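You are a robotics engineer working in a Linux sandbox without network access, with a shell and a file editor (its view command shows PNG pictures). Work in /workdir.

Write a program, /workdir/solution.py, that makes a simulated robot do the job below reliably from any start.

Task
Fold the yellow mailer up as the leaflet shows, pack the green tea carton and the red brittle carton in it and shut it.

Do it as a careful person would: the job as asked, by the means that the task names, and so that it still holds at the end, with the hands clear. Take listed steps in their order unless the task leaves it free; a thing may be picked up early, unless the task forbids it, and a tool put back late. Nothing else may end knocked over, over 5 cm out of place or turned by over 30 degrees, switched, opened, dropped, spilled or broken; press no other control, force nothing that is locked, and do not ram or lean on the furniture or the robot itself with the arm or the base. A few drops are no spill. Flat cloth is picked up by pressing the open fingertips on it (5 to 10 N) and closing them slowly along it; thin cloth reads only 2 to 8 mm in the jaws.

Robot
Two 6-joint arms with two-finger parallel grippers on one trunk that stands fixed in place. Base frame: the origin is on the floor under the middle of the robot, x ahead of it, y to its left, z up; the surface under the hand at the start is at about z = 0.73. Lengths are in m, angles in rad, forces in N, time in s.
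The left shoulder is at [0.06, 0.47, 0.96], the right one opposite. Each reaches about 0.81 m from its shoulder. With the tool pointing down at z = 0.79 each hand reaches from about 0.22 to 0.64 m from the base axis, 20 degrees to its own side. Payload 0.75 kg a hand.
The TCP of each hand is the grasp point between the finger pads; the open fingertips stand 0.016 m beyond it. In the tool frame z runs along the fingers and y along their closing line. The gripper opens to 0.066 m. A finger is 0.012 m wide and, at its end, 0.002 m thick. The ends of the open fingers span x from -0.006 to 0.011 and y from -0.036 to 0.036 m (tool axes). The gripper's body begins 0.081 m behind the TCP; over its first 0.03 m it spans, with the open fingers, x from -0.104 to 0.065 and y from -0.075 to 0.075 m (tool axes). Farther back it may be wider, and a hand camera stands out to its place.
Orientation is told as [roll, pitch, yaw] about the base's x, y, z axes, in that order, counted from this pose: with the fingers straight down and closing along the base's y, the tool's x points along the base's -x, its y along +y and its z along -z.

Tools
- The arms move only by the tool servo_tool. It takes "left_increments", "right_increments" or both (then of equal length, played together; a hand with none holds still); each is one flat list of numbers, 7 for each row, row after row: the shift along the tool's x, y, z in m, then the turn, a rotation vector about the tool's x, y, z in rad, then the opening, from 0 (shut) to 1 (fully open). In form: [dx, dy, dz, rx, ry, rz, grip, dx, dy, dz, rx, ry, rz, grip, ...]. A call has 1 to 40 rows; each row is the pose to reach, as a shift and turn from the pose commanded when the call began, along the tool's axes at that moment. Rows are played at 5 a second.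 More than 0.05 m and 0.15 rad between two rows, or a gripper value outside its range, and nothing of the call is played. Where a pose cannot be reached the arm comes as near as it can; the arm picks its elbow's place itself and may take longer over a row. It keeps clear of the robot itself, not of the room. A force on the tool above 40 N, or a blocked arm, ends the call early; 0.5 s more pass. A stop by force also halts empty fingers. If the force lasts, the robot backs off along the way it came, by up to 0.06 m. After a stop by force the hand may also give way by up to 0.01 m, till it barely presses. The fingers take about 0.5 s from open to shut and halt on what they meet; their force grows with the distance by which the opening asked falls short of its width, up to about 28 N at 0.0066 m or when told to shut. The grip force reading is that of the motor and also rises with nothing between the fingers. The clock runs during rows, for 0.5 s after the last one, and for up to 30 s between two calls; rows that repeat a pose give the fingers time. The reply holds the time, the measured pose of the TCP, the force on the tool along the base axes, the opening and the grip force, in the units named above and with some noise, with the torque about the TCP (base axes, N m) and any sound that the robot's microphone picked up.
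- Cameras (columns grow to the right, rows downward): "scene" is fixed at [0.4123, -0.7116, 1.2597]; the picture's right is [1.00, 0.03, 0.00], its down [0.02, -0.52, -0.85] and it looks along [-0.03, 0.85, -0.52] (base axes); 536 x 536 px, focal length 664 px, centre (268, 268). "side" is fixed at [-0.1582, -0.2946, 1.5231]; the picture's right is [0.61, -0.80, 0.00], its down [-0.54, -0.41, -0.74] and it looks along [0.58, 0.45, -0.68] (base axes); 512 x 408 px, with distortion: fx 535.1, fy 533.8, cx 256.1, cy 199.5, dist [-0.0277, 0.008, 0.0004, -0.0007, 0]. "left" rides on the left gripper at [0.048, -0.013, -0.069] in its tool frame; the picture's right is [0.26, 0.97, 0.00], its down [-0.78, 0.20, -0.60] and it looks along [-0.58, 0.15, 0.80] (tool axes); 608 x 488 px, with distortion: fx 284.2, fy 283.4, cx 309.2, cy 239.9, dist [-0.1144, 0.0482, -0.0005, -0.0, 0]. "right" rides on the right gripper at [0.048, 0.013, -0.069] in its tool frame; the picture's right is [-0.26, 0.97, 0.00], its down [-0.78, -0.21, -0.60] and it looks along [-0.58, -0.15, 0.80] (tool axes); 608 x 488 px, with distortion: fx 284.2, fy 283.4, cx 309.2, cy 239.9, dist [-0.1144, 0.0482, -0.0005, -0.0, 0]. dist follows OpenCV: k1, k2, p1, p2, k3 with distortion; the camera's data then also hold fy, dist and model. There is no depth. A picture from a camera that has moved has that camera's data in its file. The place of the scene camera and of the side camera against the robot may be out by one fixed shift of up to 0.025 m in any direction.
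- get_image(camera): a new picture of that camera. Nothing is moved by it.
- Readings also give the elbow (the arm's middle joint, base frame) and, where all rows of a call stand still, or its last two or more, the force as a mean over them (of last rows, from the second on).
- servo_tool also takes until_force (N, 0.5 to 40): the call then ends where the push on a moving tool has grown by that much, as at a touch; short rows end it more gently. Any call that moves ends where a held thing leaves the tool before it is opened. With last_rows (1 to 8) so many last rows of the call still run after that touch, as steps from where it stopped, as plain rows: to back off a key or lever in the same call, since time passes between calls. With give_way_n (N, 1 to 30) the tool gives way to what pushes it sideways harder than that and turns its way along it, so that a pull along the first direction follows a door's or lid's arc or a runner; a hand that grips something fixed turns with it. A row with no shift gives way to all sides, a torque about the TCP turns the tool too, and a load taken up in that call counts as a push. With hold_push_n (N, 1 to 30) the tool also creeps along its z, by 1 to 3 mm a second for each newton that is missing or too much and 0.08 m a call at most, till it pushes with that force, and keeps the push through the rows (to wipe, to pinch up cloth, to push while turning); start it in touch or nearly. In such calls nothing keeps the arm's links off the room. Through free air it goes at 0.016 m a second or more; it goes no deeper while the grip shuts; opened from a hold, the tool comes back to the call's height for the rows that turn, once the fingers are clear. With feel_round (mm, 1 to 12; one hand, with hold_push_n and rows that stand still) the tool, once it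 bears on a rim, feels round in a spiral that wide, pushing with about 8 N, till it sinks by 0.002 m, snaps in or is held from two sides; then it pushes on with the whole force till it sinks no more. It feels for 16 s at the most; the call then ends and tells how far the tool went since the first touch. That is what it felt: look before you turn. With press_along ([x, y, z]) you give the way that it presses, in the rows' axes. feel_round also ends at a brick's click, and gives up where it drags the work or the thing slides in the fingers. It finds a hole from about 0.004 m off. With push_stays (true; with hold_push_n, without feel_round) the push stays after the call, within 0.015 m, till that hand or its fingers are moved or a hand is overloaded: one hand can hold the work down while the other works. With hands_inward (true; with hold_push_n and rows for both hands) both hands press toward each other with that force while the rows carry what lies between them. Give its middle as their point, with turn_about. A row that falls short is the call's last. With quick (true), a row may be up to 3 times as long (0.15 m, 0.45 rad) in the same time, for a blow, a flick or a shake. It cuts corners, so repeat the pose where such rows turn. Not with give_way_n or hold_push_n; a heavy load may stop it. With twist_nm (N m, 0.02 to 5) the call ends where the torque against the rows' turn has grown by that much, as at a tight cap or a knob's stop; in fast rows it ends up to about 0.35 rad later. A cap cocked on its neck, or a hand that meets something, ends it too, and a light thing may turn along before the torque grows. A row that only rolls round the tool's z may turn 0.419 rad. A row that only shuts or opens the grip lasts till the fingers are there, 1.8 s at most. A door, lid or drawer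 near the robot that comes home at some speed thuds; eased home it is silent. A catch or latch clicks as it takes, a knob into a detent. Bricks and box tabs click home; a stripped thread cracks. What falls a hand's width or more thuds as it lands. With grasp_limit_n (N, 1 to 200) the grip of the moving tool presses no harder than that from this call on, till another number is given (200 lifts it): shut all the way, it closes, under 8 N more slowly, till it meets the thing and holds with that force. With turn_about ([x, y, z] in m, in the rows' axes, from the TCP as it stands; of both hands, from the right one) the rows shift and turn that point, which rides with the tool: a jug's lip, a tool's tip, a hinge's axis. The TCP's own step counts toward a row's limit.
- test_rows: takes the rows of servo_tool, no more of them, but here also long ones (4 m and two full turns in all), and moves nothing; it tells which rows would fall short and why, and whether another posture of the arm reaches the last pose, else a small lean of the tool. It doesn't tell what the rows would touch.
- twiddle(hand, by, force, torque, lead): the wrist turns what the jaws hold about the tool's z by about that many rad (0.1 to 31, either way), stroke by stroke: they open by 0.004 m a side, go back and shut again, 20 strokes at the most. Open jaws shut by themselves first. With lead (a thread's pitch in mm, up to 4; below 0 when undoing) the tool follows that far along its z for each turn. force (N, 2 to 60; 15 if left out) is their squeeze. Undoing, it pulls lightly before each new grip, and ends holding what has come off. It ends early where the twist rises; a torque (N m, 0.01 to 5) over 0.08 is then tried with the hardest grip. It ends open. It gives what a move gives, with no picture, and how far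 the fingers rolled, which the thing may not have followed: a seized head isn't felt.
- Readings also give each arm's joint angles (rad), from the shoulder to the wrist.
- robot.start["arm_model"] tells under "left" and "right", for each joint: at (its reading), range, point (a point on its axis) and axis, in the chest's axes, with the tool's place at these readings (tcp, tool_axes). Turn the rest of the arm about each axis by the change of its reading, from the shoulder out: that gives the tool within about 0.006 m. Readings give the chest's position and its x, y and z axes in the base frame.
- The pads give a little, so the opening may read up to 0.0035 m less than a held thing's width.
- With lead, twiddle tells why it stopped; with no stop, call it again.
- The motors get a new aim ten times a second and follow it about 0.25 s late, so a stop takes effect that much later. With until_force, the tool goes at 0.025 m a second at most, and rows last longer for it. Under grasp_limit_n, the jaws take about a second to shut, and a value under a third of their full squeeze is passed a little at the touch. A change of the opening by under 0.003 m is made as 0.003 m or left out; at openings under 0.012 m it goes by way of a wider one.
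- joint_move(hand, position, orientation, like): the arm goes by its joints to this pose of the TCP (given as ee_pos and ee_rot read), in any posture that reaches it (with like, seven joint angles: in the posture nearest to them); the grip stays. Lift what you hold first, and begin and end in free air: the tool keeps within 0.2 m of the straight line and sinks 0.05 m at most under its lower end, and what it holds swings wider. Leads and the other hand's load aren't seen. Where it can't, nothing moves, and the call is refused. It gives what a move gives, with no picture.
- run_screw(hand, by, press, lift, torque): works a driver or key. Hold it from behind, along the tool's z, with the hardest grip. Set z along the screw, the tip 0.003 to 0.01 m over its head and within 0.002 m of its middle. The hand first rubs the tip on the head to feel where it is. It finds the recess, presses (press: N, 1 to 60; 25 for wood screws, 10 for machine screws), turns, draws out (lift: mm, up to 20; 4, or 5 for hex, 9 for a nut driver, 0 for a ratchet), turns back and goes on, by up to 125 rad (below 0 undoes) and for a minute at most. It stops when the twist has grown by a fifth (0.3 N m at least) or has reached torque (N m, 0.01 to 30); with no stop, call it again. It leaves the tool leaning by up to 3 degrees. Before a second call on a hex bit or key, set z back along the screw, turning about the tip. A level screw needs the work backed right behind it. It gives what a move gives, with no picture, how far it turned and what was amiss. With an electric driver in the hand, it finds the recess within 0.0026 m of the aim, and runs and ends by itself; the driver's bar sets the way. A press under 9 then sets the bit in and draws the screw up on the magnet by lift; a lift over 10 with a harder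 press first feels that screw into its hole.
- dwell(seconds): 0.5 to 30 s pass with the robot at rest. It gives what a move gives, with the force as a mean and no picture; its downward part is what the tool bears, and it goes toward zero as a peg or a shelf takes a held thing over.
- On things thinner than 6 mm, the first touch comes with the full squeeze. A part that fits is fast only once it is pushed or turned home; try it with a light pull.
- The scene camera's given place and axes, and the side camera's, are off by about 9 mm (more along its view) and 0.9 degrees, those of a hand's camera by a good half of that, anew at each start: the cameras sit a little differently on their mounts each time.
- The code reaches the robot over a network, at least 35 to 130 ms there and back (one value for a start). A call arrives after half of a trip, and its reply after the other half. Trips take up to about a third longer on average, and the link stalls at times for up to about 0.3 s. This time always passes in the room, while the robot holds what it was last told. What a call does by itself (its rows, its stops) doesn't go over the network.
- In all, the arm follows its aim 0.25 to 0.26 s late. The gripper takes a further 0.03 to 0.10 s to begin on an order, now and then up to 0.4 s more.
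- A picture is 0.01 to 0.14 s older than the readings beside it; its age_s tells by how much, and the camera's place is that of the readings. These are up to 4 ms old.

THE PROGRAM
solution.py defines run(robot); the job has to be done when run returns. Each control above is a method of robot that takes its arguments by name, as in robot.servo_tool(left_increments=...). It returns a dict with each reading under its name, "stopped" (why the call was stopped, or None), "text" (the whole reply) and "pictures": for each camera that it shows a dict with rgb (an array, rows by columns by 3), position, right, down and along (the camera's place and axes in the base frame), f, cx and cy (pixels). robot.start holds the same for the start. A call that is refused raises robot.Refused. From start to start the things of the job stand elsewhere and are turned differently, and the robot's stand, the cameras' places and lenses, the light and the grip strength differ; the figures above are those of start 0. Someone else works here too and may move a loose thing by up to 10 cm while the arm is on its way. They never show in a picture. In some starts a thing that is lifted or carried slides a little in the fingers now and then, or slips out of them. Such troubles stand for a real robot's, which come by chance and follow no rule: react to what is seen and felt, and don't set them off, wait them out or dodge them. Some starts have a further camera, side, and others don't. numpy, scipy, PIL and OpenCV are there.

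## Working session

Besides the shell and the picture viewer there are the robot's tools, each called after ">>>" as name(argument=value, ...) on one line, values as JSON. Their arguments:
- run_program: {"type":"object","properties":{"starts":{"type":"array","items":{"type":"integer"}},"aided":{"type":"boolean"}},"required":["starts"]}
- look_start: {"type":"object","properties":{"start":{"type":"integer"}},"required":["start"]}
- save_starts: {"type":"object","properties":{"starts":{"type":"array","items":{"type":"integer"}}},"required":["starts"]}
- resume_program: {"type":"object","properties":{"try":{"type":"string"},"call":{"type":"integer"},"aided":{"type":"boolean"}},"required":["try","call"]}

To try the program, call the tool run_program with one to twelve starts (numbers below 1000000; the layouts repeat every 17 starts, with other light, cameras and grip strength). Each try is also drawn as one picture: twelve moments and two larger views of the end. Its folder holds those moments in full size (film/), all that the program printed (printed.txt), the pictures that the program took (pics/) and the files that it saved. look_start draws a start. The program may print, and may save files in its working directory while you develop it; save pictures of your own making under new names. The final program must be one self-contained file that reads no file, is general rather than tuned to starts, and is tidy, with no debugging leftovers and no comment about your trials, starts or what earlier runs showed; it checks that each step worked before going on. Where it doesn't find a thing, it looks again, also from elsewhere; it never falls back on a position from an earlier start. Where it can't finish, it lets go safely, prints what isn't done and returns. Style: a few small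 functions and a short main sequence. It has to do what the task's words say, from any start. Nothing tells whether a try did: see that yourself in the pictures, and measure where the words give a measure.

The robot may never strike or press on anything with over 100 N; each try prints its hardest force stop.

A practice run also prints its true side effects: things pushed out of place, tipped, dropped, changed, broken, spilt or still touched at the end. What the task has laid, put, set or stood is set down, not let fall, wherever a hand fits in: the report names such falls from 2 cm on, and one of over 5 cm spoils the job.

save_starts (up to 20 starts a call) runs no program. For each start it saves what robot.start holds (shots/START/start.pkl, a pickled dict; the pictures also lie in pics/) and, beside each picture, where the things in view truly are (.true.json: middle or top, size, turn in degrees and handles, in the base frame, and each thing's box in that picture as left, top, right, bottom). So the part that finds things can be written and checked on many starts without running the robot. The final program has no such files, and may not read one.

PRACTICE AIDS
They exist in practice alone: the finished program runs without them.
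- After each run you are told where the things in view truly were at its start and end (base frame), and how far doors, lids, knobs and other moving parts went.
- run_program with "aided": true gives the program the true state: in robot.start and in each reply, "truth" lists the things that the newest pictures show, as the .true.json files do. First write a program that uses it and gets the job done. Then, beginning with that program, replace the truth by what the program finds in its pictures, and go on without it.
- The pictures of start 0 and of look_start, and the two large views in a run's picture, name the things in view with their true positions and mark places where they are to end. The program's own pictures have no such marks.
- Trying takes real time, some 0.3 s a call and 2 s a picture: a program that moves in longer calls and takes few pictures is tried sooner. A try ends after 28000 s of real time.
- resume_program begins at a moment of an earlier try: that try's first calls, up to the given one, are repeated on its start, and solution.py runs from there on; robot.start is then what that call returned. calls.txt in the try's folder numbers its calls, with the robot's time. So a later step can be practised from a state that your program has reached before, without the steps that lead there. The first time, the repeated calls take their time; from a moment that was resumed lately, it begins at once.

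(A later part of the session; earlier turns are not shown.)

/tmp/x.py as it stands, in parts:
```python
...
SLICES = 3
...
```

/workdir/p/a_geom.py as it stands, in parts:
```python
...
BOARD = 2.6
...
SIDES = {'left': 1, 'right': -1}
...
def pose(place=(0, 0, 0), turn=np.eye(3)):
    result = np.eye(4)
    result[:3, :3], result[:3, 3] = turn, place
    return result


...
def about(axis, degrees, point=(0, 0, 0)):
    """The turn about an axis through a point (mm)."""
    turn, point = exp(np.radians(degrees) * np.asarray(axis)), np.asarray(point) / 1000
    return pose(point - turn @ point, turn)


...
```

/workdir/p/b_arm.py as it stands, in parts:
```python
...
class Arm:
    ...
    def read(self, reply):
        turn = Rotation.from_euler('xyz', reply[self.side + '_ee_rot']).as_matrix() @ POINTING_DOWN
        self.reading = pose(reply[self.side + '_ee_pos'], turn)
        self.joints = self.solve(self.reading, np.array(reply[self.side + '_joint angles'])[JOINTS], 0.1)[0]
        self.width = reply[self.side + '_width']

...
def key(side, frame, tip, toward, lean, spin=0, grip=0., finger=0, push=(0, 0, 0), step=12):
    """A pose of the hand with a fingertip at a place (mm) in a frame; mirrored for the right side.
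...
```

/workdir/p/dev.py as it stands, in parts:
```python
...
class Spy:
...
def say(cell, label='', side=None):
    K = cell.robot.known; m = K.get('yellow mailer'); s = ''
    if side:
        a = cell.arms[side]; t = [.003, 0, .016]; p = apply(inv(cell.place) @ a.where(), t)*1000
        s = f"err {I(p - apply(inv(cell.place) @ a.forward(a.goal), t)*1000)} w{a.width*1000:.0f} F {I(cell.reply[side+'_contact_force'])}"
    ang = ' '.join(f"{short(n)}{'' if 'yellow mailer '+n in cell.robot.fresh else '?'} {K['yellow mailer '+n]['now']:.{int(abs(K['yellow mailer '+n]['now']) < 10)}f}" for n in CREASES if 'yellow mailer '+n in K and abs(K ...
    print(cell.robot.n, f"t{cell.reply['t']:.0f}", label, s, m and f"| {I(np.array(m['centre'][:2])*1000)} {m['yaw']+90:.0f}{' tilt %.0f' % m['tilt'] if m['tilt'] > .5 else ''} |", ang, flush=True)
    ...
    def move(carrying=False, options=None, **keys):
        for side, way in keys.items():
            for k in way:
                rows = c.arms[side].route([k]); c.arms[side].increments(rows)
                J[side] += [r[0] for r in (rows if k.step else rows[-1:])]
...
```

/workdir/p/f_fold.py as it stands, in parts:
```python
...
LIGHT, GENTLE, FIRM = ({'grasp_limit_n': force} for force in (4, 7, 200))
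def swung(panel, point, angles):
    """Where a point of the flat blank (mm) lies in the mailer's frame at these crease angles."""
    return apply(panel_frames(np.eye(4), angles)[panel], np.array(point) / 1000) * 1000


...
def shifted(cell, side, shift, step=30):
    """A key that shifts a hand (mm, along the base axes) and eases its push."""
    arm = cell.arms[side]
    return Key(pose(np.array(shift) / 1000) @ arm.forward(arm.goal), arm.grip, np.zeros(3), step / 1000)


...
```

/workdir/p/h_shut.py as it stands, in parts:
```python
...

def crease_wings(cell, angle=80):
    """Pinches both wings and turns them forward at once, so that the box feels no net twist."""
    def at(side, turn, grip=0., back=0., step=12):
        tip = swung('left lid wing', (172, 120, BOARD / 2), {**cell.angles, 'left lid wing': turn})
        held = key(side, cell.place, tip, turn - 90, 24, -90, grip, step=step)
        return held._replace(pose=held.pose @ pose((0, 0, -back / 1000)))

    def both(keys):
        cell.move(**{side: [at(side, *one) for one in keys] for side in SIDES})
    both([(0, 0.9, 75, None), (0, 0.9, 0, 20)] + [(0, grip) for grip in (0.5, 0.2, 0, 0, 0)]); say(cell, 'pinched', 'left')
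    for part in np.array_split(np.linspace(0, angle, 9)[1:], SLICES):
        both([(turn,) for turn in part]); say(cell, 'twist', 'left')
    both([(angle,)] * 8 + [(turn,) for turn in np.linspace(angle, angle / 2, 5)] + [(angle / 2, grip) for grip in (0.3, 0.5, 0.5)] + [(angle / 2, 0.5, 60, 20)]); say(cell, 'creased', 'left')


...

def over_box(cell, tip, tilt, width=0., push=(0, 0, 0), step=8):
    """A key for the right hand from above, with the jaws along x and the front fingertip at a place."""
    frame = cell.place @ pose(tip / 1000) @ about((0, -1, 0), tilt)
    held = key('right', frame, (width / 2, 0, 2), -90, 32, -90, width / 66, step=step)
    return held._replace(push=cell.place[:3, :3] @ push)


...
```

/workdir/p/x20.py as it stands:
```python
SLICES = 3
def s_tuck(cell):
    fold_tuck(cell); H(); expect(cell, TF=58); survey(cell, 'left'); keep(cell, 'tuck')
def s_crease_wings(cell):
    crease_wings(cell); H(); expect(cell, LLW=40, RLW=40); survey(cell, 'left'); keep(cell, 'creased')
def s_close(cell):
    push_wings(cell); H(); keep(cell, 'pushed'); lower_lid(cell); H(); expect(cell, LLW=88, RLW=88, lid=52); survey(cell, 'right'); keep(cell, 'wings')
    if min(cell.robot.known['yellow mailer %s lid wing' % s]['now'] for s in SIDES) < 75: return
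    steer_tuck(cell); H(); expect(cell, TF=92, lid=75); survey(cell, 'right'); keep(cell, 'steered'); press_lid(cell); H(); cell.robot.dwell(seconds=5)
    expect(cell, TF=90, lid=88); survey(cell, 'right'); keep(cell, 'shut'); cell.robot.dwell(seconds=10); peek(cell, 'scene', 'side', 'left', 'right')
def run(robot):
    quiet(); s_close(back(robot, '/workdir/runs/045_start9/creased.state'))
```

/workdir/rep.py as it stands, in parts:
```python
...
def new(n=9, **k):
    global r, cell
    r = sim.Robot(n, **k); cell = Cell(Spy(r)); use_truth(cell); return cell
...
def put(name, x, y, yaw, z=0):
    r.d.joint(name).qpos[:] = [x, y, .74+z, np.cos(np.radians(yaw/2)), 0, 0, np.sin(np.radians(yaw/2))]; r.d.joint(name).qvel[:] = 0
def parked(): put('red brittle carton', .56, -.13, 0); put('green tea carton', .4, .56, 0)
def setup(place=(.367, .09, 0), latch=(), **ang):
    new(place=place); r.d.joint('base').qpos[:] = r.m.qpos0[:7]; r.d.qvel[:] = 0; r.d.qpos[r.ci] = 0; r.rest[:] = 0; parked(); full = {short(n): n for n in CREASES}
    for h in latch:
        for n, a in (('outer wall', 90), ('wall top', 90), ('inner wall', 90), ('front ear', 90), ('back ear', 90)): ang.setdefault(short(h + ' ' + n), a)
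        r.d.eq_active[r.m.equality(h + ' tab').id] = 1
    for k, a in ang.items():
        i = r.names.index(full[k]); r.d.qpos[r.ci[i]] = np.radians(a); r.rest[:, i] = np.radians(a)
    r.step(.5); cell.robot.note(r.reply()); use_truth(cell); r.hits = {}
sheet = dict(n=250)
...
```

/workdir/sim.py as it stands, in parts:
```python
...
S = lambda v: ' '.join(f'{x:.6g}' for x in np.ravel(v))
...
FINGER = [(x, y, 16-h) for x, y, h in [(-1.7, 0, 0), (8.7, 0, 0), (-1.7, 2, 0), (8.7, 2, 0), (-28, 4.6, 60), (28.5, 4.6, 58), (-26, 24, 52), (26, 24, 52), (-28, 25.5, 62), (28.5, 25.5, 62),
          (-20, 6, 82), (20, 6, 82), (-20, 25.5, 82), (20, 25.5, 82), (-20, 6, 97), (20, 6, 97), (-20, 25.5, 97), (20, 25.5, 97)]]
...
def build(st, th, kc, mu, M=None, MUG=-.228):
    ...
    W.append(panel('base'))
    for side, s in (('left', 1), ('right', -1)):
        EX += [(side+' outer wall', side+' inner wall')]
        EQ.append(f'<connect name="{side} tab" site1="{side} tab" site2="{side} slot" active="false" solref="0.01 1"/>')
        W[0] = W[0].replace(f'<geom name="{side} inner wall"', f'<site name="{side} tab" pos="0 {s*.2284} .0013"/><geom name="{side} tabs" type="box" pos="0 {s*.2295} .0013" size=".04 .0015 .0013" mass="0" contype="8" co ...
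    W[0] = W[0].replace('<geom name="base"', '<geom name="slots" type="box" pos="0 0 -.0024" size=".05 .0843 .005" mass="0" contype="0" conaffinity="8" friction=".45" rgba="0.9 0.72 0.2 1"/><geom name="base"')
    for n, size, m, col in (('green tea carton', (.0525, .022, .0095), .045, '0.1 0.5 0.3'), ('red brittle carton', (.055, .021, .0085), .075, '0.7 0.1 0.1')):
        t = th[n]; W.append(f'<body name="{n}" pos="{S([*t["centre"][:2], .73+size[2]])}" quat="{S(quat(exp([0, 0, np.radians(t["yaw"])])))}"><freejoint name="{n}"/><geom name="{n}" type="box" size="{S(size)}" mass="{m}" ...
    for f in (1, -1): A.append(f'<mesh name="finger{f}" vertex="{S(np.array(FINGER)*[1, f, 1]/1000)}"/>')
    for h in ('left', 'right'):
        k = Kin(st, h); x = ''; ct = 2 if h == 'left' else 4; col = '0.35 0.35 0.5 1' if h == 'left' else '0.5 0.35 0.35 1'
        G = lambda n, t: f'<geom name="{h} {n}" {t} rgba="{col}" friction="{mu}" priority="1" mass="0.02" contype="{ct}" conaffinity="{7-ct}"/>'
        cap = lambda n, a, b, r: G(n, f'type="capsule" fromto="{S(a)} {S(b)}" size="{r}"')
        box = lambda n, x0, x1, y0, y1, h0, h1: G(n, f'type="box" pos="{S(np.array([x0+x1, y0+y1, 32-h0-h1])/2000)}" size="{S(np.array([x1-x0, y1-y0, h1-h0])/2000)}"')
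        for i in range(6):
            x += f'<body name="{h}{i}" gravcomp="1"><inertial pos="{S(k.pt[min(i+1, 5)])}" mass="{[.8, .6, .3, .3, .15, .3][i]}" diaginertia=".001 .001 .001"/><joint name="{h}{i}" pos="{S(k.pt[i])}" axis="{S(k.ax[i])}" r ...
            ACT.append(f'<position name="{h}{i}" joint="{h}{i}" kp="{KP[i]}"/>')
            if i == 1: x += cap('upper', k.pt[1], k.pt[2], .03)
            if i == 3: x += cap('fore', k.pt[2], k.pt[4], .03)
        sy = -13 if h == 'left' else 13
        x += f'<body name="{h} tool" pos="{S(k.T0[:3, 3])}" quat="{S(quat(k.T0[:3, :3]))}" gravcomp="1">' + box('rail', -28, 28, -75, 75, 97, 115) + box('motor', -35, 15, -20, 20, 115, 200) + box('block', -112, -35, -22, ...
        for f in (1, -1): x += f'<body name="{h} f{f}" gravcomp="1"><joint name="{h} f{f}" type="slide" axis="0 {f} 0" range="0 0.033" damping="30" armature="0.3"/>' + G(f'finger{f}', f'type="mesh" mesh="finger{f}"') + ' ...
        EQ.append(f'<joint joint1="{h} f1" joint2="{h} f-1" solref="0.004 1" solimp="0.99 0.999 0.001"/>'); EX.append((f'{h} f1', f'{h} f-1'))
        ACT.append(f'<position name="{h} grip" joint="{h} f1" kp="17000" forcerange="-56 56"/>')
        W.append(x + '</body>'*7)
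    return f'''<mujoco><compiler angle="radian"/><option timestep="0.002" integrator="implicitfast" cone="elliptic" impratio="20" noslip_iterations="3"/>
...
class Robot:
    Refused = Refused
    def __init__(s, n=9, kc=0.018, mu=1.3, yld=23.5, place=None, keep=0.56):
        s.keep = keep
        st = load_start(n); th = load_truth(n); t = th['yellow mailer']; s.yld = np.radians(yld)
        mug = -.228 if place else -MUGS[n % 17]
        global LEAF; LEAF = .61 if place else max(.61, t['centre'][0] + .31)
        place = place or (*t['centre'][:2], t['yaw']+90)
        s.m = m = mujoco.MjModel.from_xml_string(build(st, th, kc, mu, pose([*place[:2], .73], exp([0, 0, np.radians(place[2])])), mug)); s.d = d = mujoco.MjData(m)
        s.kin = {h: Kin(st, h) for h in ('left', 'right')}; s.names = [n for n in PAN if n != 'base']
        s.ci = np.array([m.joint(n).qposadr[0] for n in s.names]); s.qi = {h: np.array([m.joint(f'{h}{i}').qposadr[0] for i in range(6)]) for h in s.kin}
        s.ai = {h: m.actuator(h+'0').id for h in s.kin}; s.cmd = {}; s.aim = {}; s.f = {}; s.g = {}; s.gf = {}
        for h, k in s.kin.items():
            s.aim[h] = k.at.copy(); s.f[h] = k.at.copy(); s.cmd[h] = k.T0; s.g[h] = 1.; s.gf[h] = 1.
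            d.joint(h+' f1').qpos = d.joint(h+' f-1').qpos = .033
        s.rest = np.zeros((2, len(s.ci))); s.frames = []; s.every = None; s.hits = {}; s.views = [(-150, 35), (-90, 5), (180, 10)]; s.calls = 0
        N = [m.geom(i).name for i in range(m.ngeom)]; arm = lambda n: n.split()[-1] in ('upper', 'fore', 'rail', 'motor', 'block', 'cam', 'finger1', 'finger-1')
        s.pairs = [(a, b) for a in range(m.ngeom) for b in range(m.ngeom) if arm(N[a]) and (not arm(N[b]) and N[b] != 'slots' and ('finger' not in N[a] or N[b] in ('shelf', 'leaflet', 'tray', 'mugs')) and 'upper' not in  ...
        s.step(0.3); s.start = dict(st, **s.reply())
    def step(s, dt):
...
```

>>> resume_program(try="045_start9", call=273, aided=true)

```text
start 9: the program ran to its end; ended at 567 s after 13 calls; force stops 0; side effects: none; picture: runs/046_start9/film.png
truly, at the start (base frame, m): yellow mailer middle [0.336, 0.109, 0.731], turned -79.0 degrees; green tea carton middle [0.443, 0.508, 0.739], turned 117.0 degrees; yellow mailer inside top [0.34, 0.11, 0.733], turned -79.0 degrees; red brittle carton middle [0.402, -0.184, 0.738], turned 43.0 degrees; yellow mailer right front ear middle [0.272, -0.02, 0.731], turned to -0.0 degrees (shut 90.0, open 0.0); yellow mailer right outer wall middle [0.361, -0.014, 0.731], turned to -0.0 degrees (shut 90.0, open 0.0); yellow mailer front wall middle [0.249, 0.093, 0.731], turned to 0.0 degrees (shut 90.0, open 0.0); yellow mailer right wall top middle [0.367, -0.049, 0.731], turned to 0.0 degrees (shut 90.0, open 0.0); yellow mailer right inner wall middle [0.374, -0.084, 0.731], turned to 0.0 degrees (shut 90.0, open 0.0); yellow mailer right back ear middle [0.444, 0.013, 0.731], turned to 0.0 degrees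 (shut 90.0, open 0.0); yellow mailer back wall middle [0.424, 0.127, 0.731], turned to -0.0 degrees (shut 90.0, open 0.0); yellow mailer left front ear middle [0.228, 0.206, 0.731], turned to -0.0 degrees (shut 90.0, open 0.0); yellow mailer left inner wall middle [0.299, 0.303, 0.731], turned to 0.0 degrees (shut 90.0, open 0.0); yellow mailer left outer wall middle [0.312, 0.233, 0.731], turned to -0.0 degrees (shut 90.0, open 0.0); yellow mailer left wall top middle [0.305, 0.268, 0.731], turned to 0.0 degrees (shut 90.0, open 0.0); yellow mailer right lid wing middle [0.53, 0.039, 0.731], turned to 0.0 degrees (shut 90.0, open 0.0)
truly, at the end (base frame, m): yellow mailer middle [0.287, 0.039, 0.731], turned -107.0 degrees; green tea carton middle [0.285, 0.048, 0.742], turned 74.0 degrees; yellow mailer inside top [0.291, 0.038, 0.733], turned -107.0 degrees; red brittle carton middle [0.277, 0.044, 0.76], turned 71.0 degrees; yellow mailer right lid wing middle [0.292, -0.064, 0.851], turned to 51.0 degrees (shut 90.0, open 0.0); yellow mailer left lid wing middle [0.348, 0.122, 0.851], turned to 51.6 degrees (shut 90.0, open 0.0); yellow mailer lid middle [0.338, 0.024, 0.851], turned to 1.6 degrees (shut 90.0, open 0.0); yellow mailer right wall top middle [0.262, -0.047, 0.796], turned to 93.8 degrees (shut 90.0, open 0.0); yellow mailer left wall top middle [0.313, 0.125, 0.797], turned to 80.4 degrees (shut 90.0, open 0.0); yellow mailer tuck flap middle [0.311, 0.032, 0.919], turned to 59.9 degrees (shut 90.0, open 0.0); yellow mailer right outer wall middle [0.261, -0.051, 0.764], turned to 89.6 degrees (shut 90.0, open 0.0); yellow mailer left outer wall middle [0.314, 0.129, 0.764], turned to 89.7 degrees (shut 90.0, open 0.0); yellow mailer right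 inner wall middle [0.263, -0.044, 0.764], turned to 85.5 degrees (shut 90.0, open 0.0); yellow mailer left inner wall middle [0.312, 0.122, 0.766], turned to 98.8 degrees (shut 90.0, open 0.0); yellow mailer left front ear middle [0.283, 0.134, 0.763], turned to 89.5 degrees (shut 90.0, open 0.0); yellow mailer back wall middle [0.341, 0.023, 0.764], turned to 91.1 degrees (shut 90.0, open 0.0)
truly, parts that move: yellow mailer right front ear turns from 90 (shut) to 0 (open) degrees: -0 at the start, -0 to 89.5 on the way, 89.5 at the end; yellow mailer right outer wall turns from 90 (shut) to 0 (open) degrees: -0 at the start, -0 to 89.6 on the way, 89.6 at the end; yellow mailer front wall turns from 90 (shut) to 0 (open) degrees: 0 at the start, 0 to 0 on the way, 0 at the end; yellow mailer right wall top turns from 90 (shut) to 0 (open) degrees: 0 at the start, 0 to 93.9 on the way, 93.8 at the end; yellow mailer right inner wall turns from 90 (shut) to 0 (open) degrees: 0 at the start, 0 to 85.5 on the way, 85.5 at the end; yellow mailer right back ear turns from 90 (shut) to 0 (open) degrees: 0 at the start, 0 to 0 on the way, 0 at the end; yellow mailer back wall turns from 90 (shut) to 0 (open) degrees: -0 at the start, -0 to 91.2 on the way, 91.1 at the end; yellow mailer left front ear turns from 90 (shut) to 0 (open) degrees: -0 at the start, -0 to 89.5 on the way, 89.5 at the end
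```

```bash
cd /workdir && cat runs/046_start9/log.txt; ls runs/046_start9 runs/046_start9/film; cat runs/046_start9/printed.txt | tail
```

```text
274 t548 far err 0,2,0 w0 F -6,8,0 | 375,63 1 | FW? 89 BW? 90 TF 60 LFE 90 LBE 90 LOW 90 LWT 80 LIW 99 LLW 100 RFE 90 RBE? 90 ROW 90 RWT 94 RIW 86 RLW 99
STATE pushed at call 275
276 t554 at wings err -1,-1,0 w46 F 2,0,3 | 376,63 1 | LLW 52 RLW 51
277 t556 near err 0,-1,0 w46 F 4,0,-1 | 355,57 -6 | lid 2.8 LLW 56
277 t556 near err -2,3,2 w46 F -10,-6,3 | 355,57 -6 | 
278 t557 near err 0,-3,0 w36 F 10,-2,-5 | 347,51 -5 | 
278 t557 near err -6,6,0 w37 F 5,3,-1 | 347,51 -5 | 
279 t559 lowered err -1,-3,2 w36 F 8,-3,-3 | 326,44 -8 | 
280 t560 lowered err -1,-4,3 w36 F 6,-2,-4 | 302,38 -13 | 
281 t562 lowered err -1,-3,3 w36 F 2,0,2 | 289,40 -16 | LLW 52
282 t567 wings free err 3,0,4 w36 F 5,-3,-5 | 287,39 -17 | 
286   SEE 68 0.47 291,37,-16 moved -87,-23,-18 vs 4,-2,1 BW 97(91) lid 48(2) LWT 90(80) LIW 94(99) LLW 88(52) RFE 84(90) RBE 86(90) ROW 83(90) RWT 98(94) RIW 80(86) RLW 95(51)
STATE wings at call 286
runs/046_start9:
calls.txt
film
film.png
log.txt
pics
printed.txt
pushed.state
solution.py
survey286.pkl
wings.state

runs/046_start9/film:
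00_523s.png
01_523s.png
02_554s.png
03_554s.png
04_554s.png
05_554s.png
06_567s.png
07_567s.png
08_567s.png
09_567s.png
10_567s.png
11_567s.png
```

View /workdir/runs/046_start9/film.png

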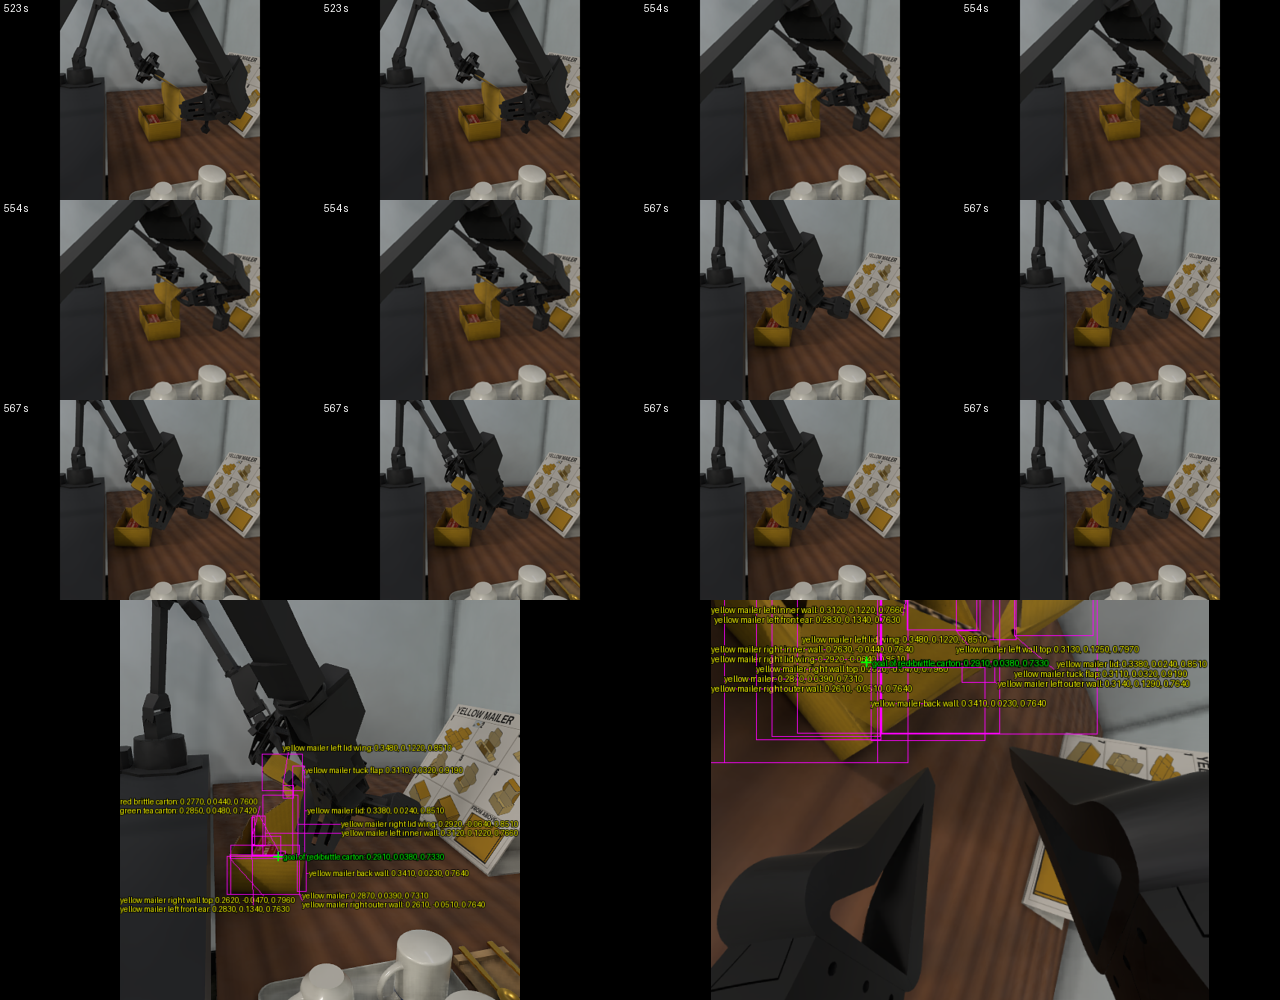

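```bash
cd /workdir && python3 - <<'EOF'
s = open('sim.py').read()
s = s.replace("""    for f in (1, -1): A.append(f'<mesh name="finger{f}" vertex="{S(np.array(FINGER)*[1, f, 1]/1000)}"/>')""",
"""    for f in (1, -1):
        A.append(f'<mesh name="finger{f}" vertex="{S((np.array(FINGER)+[0, .5, 0])*[1, f, 1]/1000)}"/>')
        A.append(f'<mesh name="pad{f}" vertex="{S(np.array([(x, y*f, 16-h) for x, h in ((-1.2, 1), (8.2, 1), (-16, 40), (19, 40)) for y in (0, 1.8)])/1000)}"/>')""")
s = s.replace("""G(f'finger{f}', f'type="mesh" mesh="finger{f}"') + '</body>'""", """G(f'finger{f}', f'type="mesh" mesh="finger{f}"') + G(f'p finger{f}', f'type="mesh" mesh="pad{f}"').replace(f'friction="{mu}"', 'friction="1.2"') + '</body>'""")
s = s.replace("def __init__(s, n=9, kc=0.018, mu=1.3,", "def __init__(s, n=9, kc=0.03, mu=.25,")
open('sim.py', 'w').write(s)
EOF
cat p/x13.py p/x20.py > /tmp/x.py; for a in "kc=.03,mu=.25" "kc=.02,mu=.1" "kc=.04,mu=.4"; do echo $a; python3 rep.py /tmp/x.py "load('pushed', $a); use_truth(cell); lower_lid(cell)" | cut -c1-100; done
```

```text
kc=.03,mu=.25
1 t218 at wings err 0,0,0 w46 F 20,-4,-6 | 375,64 -4 | FW 86 BW 81 lid 2.5 TF 56 LFE 89 LBE 89 LOW 8
2 t220 near err 0,-1,1 w46 F 19,-4,-6 | 375,63 -4 tilt 3 | lid 14
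2 t220 near err 0,1,1 w46 F -17,-12,6 | 375,63 -4 tilt 3 | 
3 t221 near err -3,-6,1 w36 F 19,-5,-6 | 370,70 -3 tilt 6 | 
3 t221 near err -2,3,1 w36 F -15,-12,5 | 370,70 -3 tilt 6 | 
4 t223 lowered err -2,-5,2 w36 F 16,-4,-6 | 365,72 -3 tilt 20 | 
5 t225 lowered err -2,-5,1 w36 F 14,-4,-6 | 352,73 -3 tilt 43 | lid 6.4
6 t227 lowered err -2,-4,1 w36 F 12,-4,-8 | 315,75 -3 tilt 85 | 
7 t232 wings free err 0,0,0 w36 F 12,-5,-8 | 315,75 -3 tilt 85 | 
   HITS LLW/l.f 1 RLW/r.f 1 lid/l.f 1 lid/r.f 1 BW/r.f 3
kc=.02,mu=.1
1 t218 at wings err 0,0,0 w46 F 20,-4,-6 | 375,64 -4 | FW 86 BW 81 lid 2.6 TF 56 LFE 89 LBE 89 LOW 8
2 t220 near err 0,-2,1 w46 F 19,-4,-6 | 375,64 -4 | lid 18
2 t220 near err -1,1,1 w46 F -17,-12,6 | 375,64 -4 | 
3 t221 near err -3,-6,1 w36 F 19,-5,-6 | 370,70 -3 | 
3 t221 near err -2,3,1 w36 F -15,-12,5 | 370,70 -3 | 
4 t223 lowered err -2,-5,2 w36 F 16,-4,-6 | 368,71 -3 tilt 10 | BW 84 lid 25
5 t225 lowered err -1,-5,3 w36 F 14,-4,-6 | 357,73 -2 tilt 32 | BW 88 lid 14
6 t227 lowered err -2,-4,1 w36 F 12,-4,-8 | 321,74 -1 tilt 74 | FW 81 BW 90 lid 5.4
7 t232 wings free err 0,0,0 w36 F 12,-5,-8 | 321,74 -1 tilt 74 | 
   HITS LLW/l.f 1 RLW/r.f 3 lid/l.f 2 lid/r.f 1 BW/r.f 2 ROW/r.f 3
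kc=.04,mu=.4
1 t218 at wings err 0,0,0 w46 F 20,-4,-6 | 375,64 -4 | FW 86 BW 81 lid 2.5 TF 56 LFE 89 LBE 89 LOW 8
2 t220 near err 0,0,1 w46 F 20,-3,-6 | 374,64 -4 tilt 3 | lid 12 LLW 54
2 t220 near err 1,0,0 w46 F -17,-13,6 | 374,64 -4 tilt 3 | 
3 t221 near err -3,-6,1 w36 F 19,-5,-6 | 368,70 -3 tilt 6 | LLW 52
3 t221 near err -2,3,1 w36 F -15,-12,5 | 368,70 -3 tilt 6 | 
4 t223 lowered err -2,-5,2 w36 F 16,-4,-6 | 361,72 -3 tilt 17 | 
5 t225 lowered err -2,-5,2 w36 F 14,-4,-6 | 348,73 -3 tilt 37 | lid 6.1
6 t227 lowered err -2,-4,1 w36 F 12,-4,-8 | 311,76 -3 tilt 83 | 
7 t232 wings free err 0,0,0 w36 F 12,-5,-8 | 311,76 -3 tilt 83 | 
   HITS LLW/l.f 2 RLW/r.f 4 lid/r.f 1 lid/l.f 2 BW/r.f 1
```

```bash
cd /workdir && python3 - <<'EOF'
s = open('p/h_shut.py').read()
a = s.index('def crease_wings'); b = s.index('def over_box')
s = s[:a] + '''def pinch_wing(cell, side, turn, grip=0., back=0., lid=None, step=15):
    """A key with the jaws across a wing, from above the upright lid; the hand rides with the wing and the lid."""
    upright = {'back wall': cell.angles['back wall'], 'lid': 90 - cell.angles['back wall']}
    lid = cell.angles['lid'] - upright['lid'] if lid is None else lid
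    frame = cell.place @ about((0, -1, 0), lid, swung('lid', (121.5, 0, BOARD / 2), upright))
    tip = swung('left lid wing', (183, 122, BOARD / 2), {**upright, 'left lid wing': turn})
    held = key(side, frame, tip, turn - 90, 25, -90, grip, step=step)
    return held._replace(pose=held.pose @ pose((0, 0, -back / 1000)))


def crease_wings(cell, angle=80):
    """Pinches both wings and turns them forward at once, so that the box feels no net twist. The left one stays held."""
    def both(keys):
        cell.move(**{side: [pinch_wing(cell, side, *one) for one in keys] for side in SIDES})
    now = (cell.angles['left lid wing'] + cell.angles['right lid wing']) / 2
    both([(now, 0.8, 70, None, None), (now, 0.8)] + [(now, grip) for grip in (0.5, 0.2, 0, 0, 0)]); say(cell, 'pinched', 'left')
    both([(turn,) for turn in np.linspace(now, angle, 9)[1:]] + [(angle,)] * 8); say(cell, 'twist', 'left')
    both([(turn,) for turn in np.linspace(angle, 42, 5)])
    cell.move(right=[pinch_wing(cell, 'right', 42, grip) for grip in (0.3, 0.5, 0.5)] + [pinch_wing(cell, 'right', 42, 0.5, 60)]); say(cell, 'creased', 'left')


def lower_lid(cell, angle=96, low=44):
    """Turns the held left wing in, pushes the right one in by its tip and takes the lid down until both are in the box."""
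    now = cell.angles['lid'] + cell.angles['back wall'] - 90

    def at(turn, lid=now, shift=(0, 0, 0), step=15):
        angles = {**cell.angles, 'lid': lid + 90 - cell.angles['back wall'], 'left lid wing': turn}
        share = np.interp(lid, (now, low), (0, 1))
        tip = swung('left lid wing', (180 + 16 * share, 134 - 10 * share, 0), angles)
        push = (0, -np.interp(turn, (60, 100), (0, 2)), 0)
        return key('right', cell.place, tip + (0, 2 - 2 * share, 0) + shift, -90, 22 + 10 * share, 180, push=push, step=step)
    cell.move(right=[at(42, now, (0, 45, 55), None), at(42, now, (0, 20, 0)), at(42, now, (0, 4, 0))]); say(cell, 'at wing', 'right')
    way = [(turn, now) for turn in np.linspace(42, angle, 12)[1:]] + [(angle, lid) for lid in np.linspace(now, low, 12)]
    for part in np.array_split(way, 2 * SLICES):
        cell.move(left=[pinch_wing(cell, 'left', turn, lid=lid) for turn, lid in part], right=[at(turn + 3, lid) for turn, lid in part]); say(cell, 'going', 'left'); say(cell, 'going', 'right')
    cell.move(left=[pinch_wing(cell, 'left', 89, lid=low)] * 5, right=[at(angle, low), at(60, low, (0, 10, 20)), at(60, low, (0, 50, 70), 25)]); say(cell, 'right off', 'left')
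    cell.move(left=[pinch_wing(cell, 'left', 89, grip, lid=low) for grip in (0.1, 0.2, 0.2)] + [pinch_wing(cell, 'left', 89, 0.2, 45, low)])
    cell.move(left=[shifted(cell, 'left', (0, 70, 50))]); say(cell, 'wings free', 'left')


''' + s[b:]
open('p/h_shut.py', 'w').write(s)
EOF
cat p/x13.py p/x20.py > /tmp/x.py; python3 rep.py /tmp/x.py "load('tuck'); use_truth(cell); crease_wings(cell); H(); save('creased'); r.film(1.2); lower_lid(cell); H(); use_truth(cell); save('wings'); sheet.update(k=12, views=[(180,15),(90,5)])" | cut -c1-150
```

```text
1 t196 pinched err 0,4,-2 w1 F -2,4,5 | 373,75 -2 tilt 2 | FW 86 BW 81 TF 55 LFE 89 LBE 89 LOW 89 LWT 90 LIW 89 RFE 89 RBE 89 ROW 89 RWT 89 RIW 90
2 t201 twist err 0,-1,-1 w2 F -5,6,2 | 378,61 4 tilt 5 | TF 50 LLW 74 RLW 85
4 t205 creased err 2,2,-1 w2 F -6,5,2 | 385,68 8 tilt 6 | lid -3.2 TF 56 LLW 33 RLW 45
   HITS RLW/r.p f 45 RLW/r.f 38 LLW/l.f 37 LLW/l.p f 49 l.rail/TF ~5mm TF/l.f 1 r.rail/TF ~10mm
5 t209 at wing err 0,0,0 w-2 F -12,-14,2 | 376,75 6 tilt 5 | lid -1.2
6 t210 going err 0,0,1 w1 F -4,6,-2 | 390,60 20 tilt 6 | LLW 39
6 t210 going err 0,0,0 w-2 F -12,-14,2 | 390,60 20 tilt 6 | 
7 t212 going err 0,0,1 w2 F -9,12,3 | 418,49 37 tilt 6 | lid 1.2 LLW 43
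7 t212 going err -2,2,1 w-2 F -12,-15,2 | 418,49 37 tilt 6 | 
8 t213 going err 0,0,0 w1 F -8,11,3 | 448,47 54 tilt 7 | lid 4.0 LLW 41
8 t213 going err -3,3,1 w-2 F -12,-16,1 | 448,47 54 tilt 7 | 
9 t214 going err 0,1,-2 w1 F 8,-10,-4 | 450,50 61 tilt 3 | LLW 34
9 t214 going err -2,3,1 w-2 F 13,13,-2 | 450,50 61 tilt 3 | 
10 t216 going err 2,-3,7 w1 F 1,0,14 | 428,28 49 tilt 12 | lid 17 LLW 44
10 t216 going err -2,3,1 w-2 F 12,12,-3 | 428,28 49 tilt 12 | 
11 t217 going err 4,-2,14 w2 F -2,5,22 | 408,21 35 tilt 20 | lid 31 LWT 94 LIW 85 LLW 55
11 t217 going err -1,8,7 w-2 F 8,10,3 | 408,21 35 tilt 20 | 
12 t219 right off err 2,-8,14 w2 F -1,-8,2 | 406,19 35 tilt 19 | LLW 48 RLW 43
14 t222 wings free err 0,0,0 w13 F 0,-11,-12 | 411,28 43 | lid 13 LWT 91 LIW 88 LLW 37
   HITS LLW/l.f 31 LLW/l.p f 38 r.rail/TF 4 FW/r.f 11
```

```bash
cd /workdir; ls runs/045_start9/film runs/045_start9/pics runs/046_start9/pics; python3 - <<'EOF'
import cv2, glob, numpy as np
fs = ['runs/046_start9/film/02_554s.png', 'runs/046_start9/film/00_523s.png', 'start0/pics/000_scene.png']
ims = [cv2.resize(cv2.imread(f), (640, 640)) for f in fs[:2]]
im = np.hstack(ims); im = (255*(im/255.)**0.55).astype('u1'); cv2.imwrite('v/a.png', im)
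EOF
```

```text
runs/045_start9/film:
00_501s.png
01_501s.png
02_531s.png
03_531s.png
04_531s.png
05_542s.png
06_542s.png
07_568s.png
08_568s.png
09_568s.png
10_568s.png
11_568s.png

runs/045_start9/pics:
308_side.json
308_side.png
315_left.json
315_left.png
316_right.json
316_right.png
317_scene.json
317_scene.png
318_side.json
318_side.png
331_left.json
331_left.png
332_right.json
332_right.png
333_scene.json
333_scene.png
334_side.json
334_side.png

runs/046_start9/pics:
319_side.json
319_side.png
330_right.json
330_right.png
331_left.json
331_left.png
332_scene.json
332_scene.png
333_side.json
333_side.png
```

```bash
cd /workdir && python3 - <<'EOF'
import cv2, numpy as np
fs = ['runs/045_start9/pics/308_side.png', 'runs/045_start9/pics/318_side.png', 'runs/046_start9/pics/319_side.png', 'runs/045_start9/film/05_542s.png']
ims = [cv2.resize(cv2.imread(f), (700, 558), interpolation=cv2.INTER_CUBIC) for f in fs]
im = np.vstack([np.hstack(ims[:2]), np.hstack(ims[2:])]); im = (255*(im/255.)**0.55).astype('u1'); cv2.imwrite('v/a.png', im)
EOF
```

```text
(no output)
```

View /workdir/v/a.png

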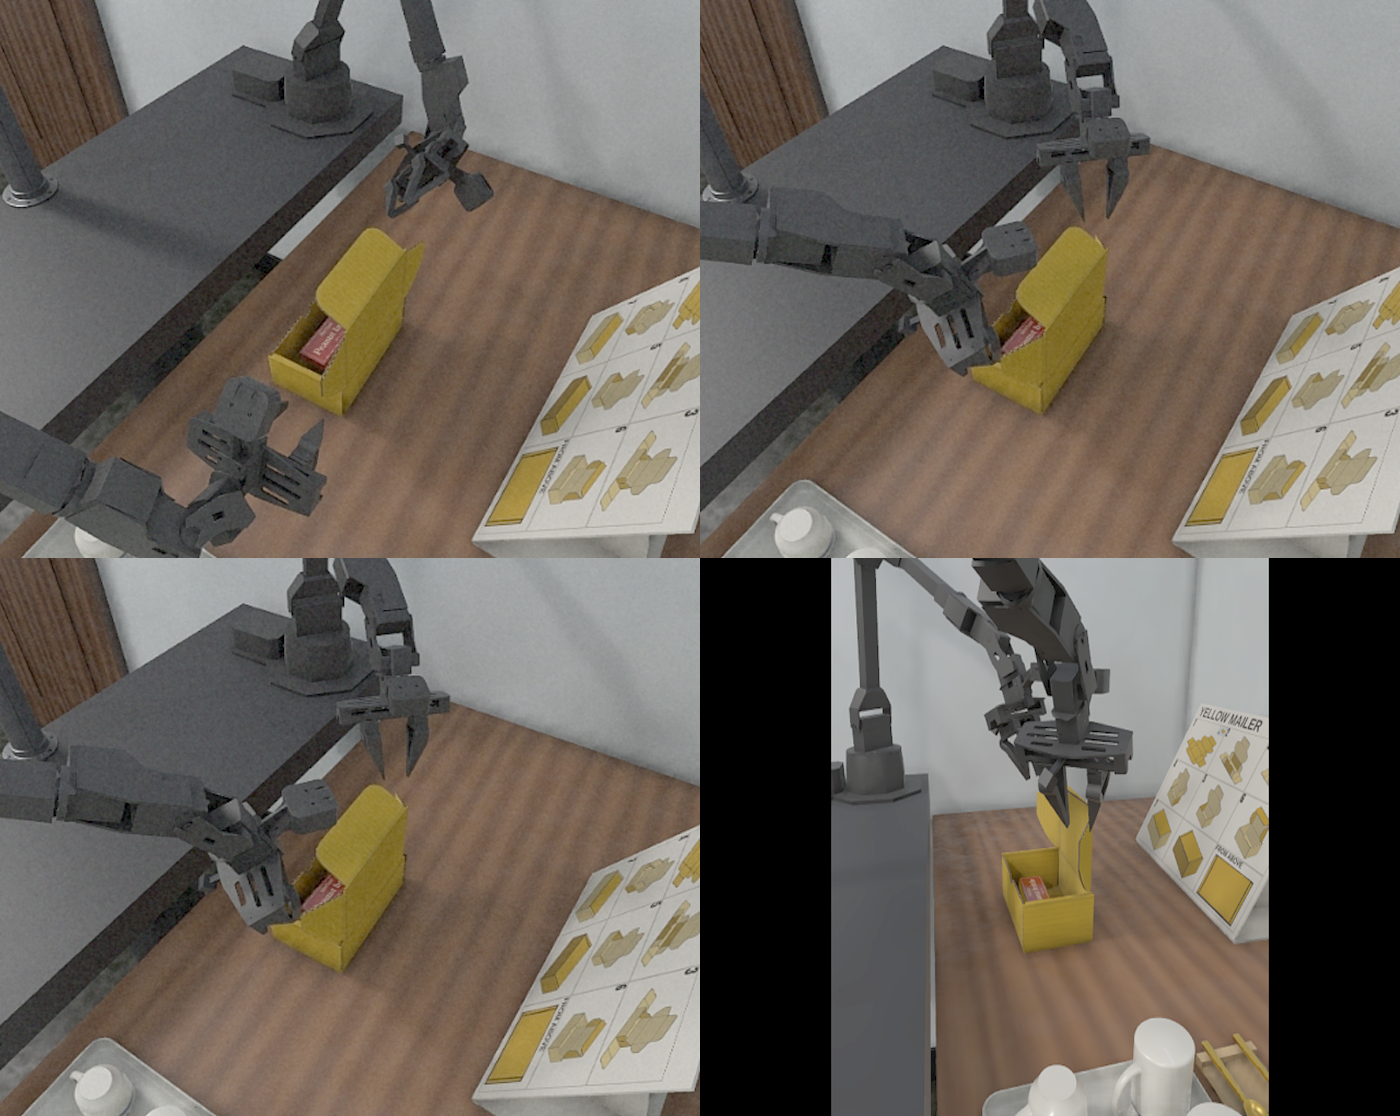

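```bash
cd /workdir && python3 - <<'EOF'
s = open('p/h_shut.py').read()
a = s.index('def pinch_wing'); b = s.index('def over_box')
s = s[:a] + '''def pinch_wing(cell, side, turn, lid, grip=0., back=0., step=15):
    """A key with the jaws across a wing, from above the upright lid; the hand rides with the wing and the lid.

    As the wings come to face each other, the hands lean apart to leave room for their rails.
    """
    upright = {'back wall': cell.angles['back wall'], 'lid': 90 - cell.angles['back wall']}
    apart = np.interp(turn, (68, 90), (0, 13))
    tip = swung('left lid wing', (183, 122, BOARD / 2), {**upright, 'left lid wing': turn}) - (0, apart / 4, 0)
    frame = about((0, -1, 0), lid, swung('lid', (121.5, 0, BOARD / 2), upright)) @ about((-SIDES[side], 0, 0), apart, tip * (1, SIDES[side], 1))
    held = key(side, cell.place @ frame, tip, min(turn, 88) - 90, 25, -90, grip, push=(0, -apart / 6, 0), step=step)
    return held._replace(pose=held.pose @ pose((0, 0, -back / 1000)))


def tuck_wings(cell, angle=94, low=44):
    """Pinches both wings, turns them in at once, so that the box feels no net twist, and takes them down into the box."""
    def both(keys, options=None):
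        cell.move(options=options, **{side: [pinch_wing(cell, side, *one) for one in keys] for side in SIDES})
    now = (cell.angles['left lid wing'] + cell.angles['right lid wing']) / 2
    lid = cell.angles['lid'] + cell.angles['back wall'] - 90
    both([(now, lid, 0.8, 70, None), (now, lid, 0.8)] + [(now, lid, grip) for grip in (0.5, 0.2, 0, 0, 0)]); say(cell, 'pinched', 'left')
    both([(turn, lid) for turn in np.linspace(now, 68, 11)[1:]]); say(cell, 'twist', 'left')
    both([(68, lid)] * 2 + [(turn, lid) for turn in np.linspace(68, angle, 7)], GENTLE); say(cell, 'cocked', 'left'); say(cell, 'cocked', 'right')
    for part in np.array_split(np.linspace(lid, low, 12)[1:], SLICES):
        both([(angle, lowered) for lowered in part]); say(cell, 'going', 'left'); say(cell, 'going', 'right')
    both([(angle, low)] * 5 + [(90, low, grip) for grip in (0.15, 0.25, 0.25)] + [(90, low, 0.25, 45)], FIRM); say(cell, 'wings free', 'left')
    cell.move(**{side: [shifted(cell, side, (20, SIDES[side] * 70, 60))] for side in SIDES})


''' + s[b:]
open('p/h_shut.py', 'w').write(s)
EOF
cat >> rep.py <<'EOF'
EOF
python3 - <<'EOF'
s = open('/workdir/rep.py').read()
s = s.replace("def setup(place=(.367, .09, 0), latch=(), **ang):\n    new(place=place);", "def setup(place=(.367, .09, 0), latch=(), k={}, packed=False, **ang):\n    new(place=place, **k);")
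s = s.replace("    r.step(.5); cell.robot.note", "    if packed: put('green tea carton', place[0] - .005, place[1], 90, .003); put('red brittle carton', place[0] - .005, place[1], 90, .021)\n    r.step(.5); cell.robot.note")
open('/workdir/rep.py', 'w').write(s)
EOF
cat p/x13.py p/x20.py > /tmp/x.py; python3 rep.py /tmp/x.py "setup((.352,.045,0), SIDES, {}, True, FW=88, BW=90, TF=62); cell.move(**{s: [beside(cell, s, -90)] for s in SIDES}); H(); save('tuck'); print(dry(cell, tuck_wings)); r.film(1.2); tuck_wings(cell); H(); use_truth(cell); save('wings'); sheet.update(k=12, views=[(180,15),(90,5)])" | cut -c1-170
```

```text
l3j5 17N r17j5 18N
2 t9 pinched err 0,6,-4 w1 F -3,6,5 | 352,42 1 | FW 86 BW 88 TF 61 LFE 89 LBE 89 LOW 89 LWT 90 LIW 90 LLW -2.1 RFE 89 RBE 89 ROW 89 RWT 90 RIW 90
3 t11 twist err 0,2,-2 w2 F -7,14,3 | 358,45 -1 tilt 2 | LLW 69 RLW 67
4 t14 cocked err -1,1,-2 w9 F -7,14,4 | 358,46 -1 tilt 2 | TF 56 LLW 93 RLW 90
4 t14 cocked err 1,-1,1 w9 F -6,-17,4 | 358,46 -1 tilt 2 | 
5 t15 going err 0,2,-1 w9 F 2,3,9 | 360,47 -1 tilt 3 | lid 15
5 t15 going err 1,0,1 w9 F 2,-2,8 | 360,47 -1 tilt 3 | 
6 t17 going err 0,2,-2 w9 F 2,1,9 | 360,47 -1 tilt 3 | BW 91 lid 28
6 t17 going err 0,0,1 w9 F 2,-1,9 | 360,47 -1 tilt 3 | 
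7 t18 going err 1,2,-1 w9 F 0,12,12 | 359,47 -0 tilt 4 | lid 40
7 t18 going err 0,0,2 w9 F -1,-14,11 | 359,47 -0 tilt 4 | 
8 t21 wings free err -2,-5,1 w17 F 4,-9,-12 | 341,46 1 | lid 32 LLW 86 RLW 86
   HITS LLW/l.p f 51 LLW/l.f 34 RLW/r.p f 53 RLW/r.f 29 TF/r.f 1 l.cam/shelf ~6mm r.cam/shelf ~6mm
```

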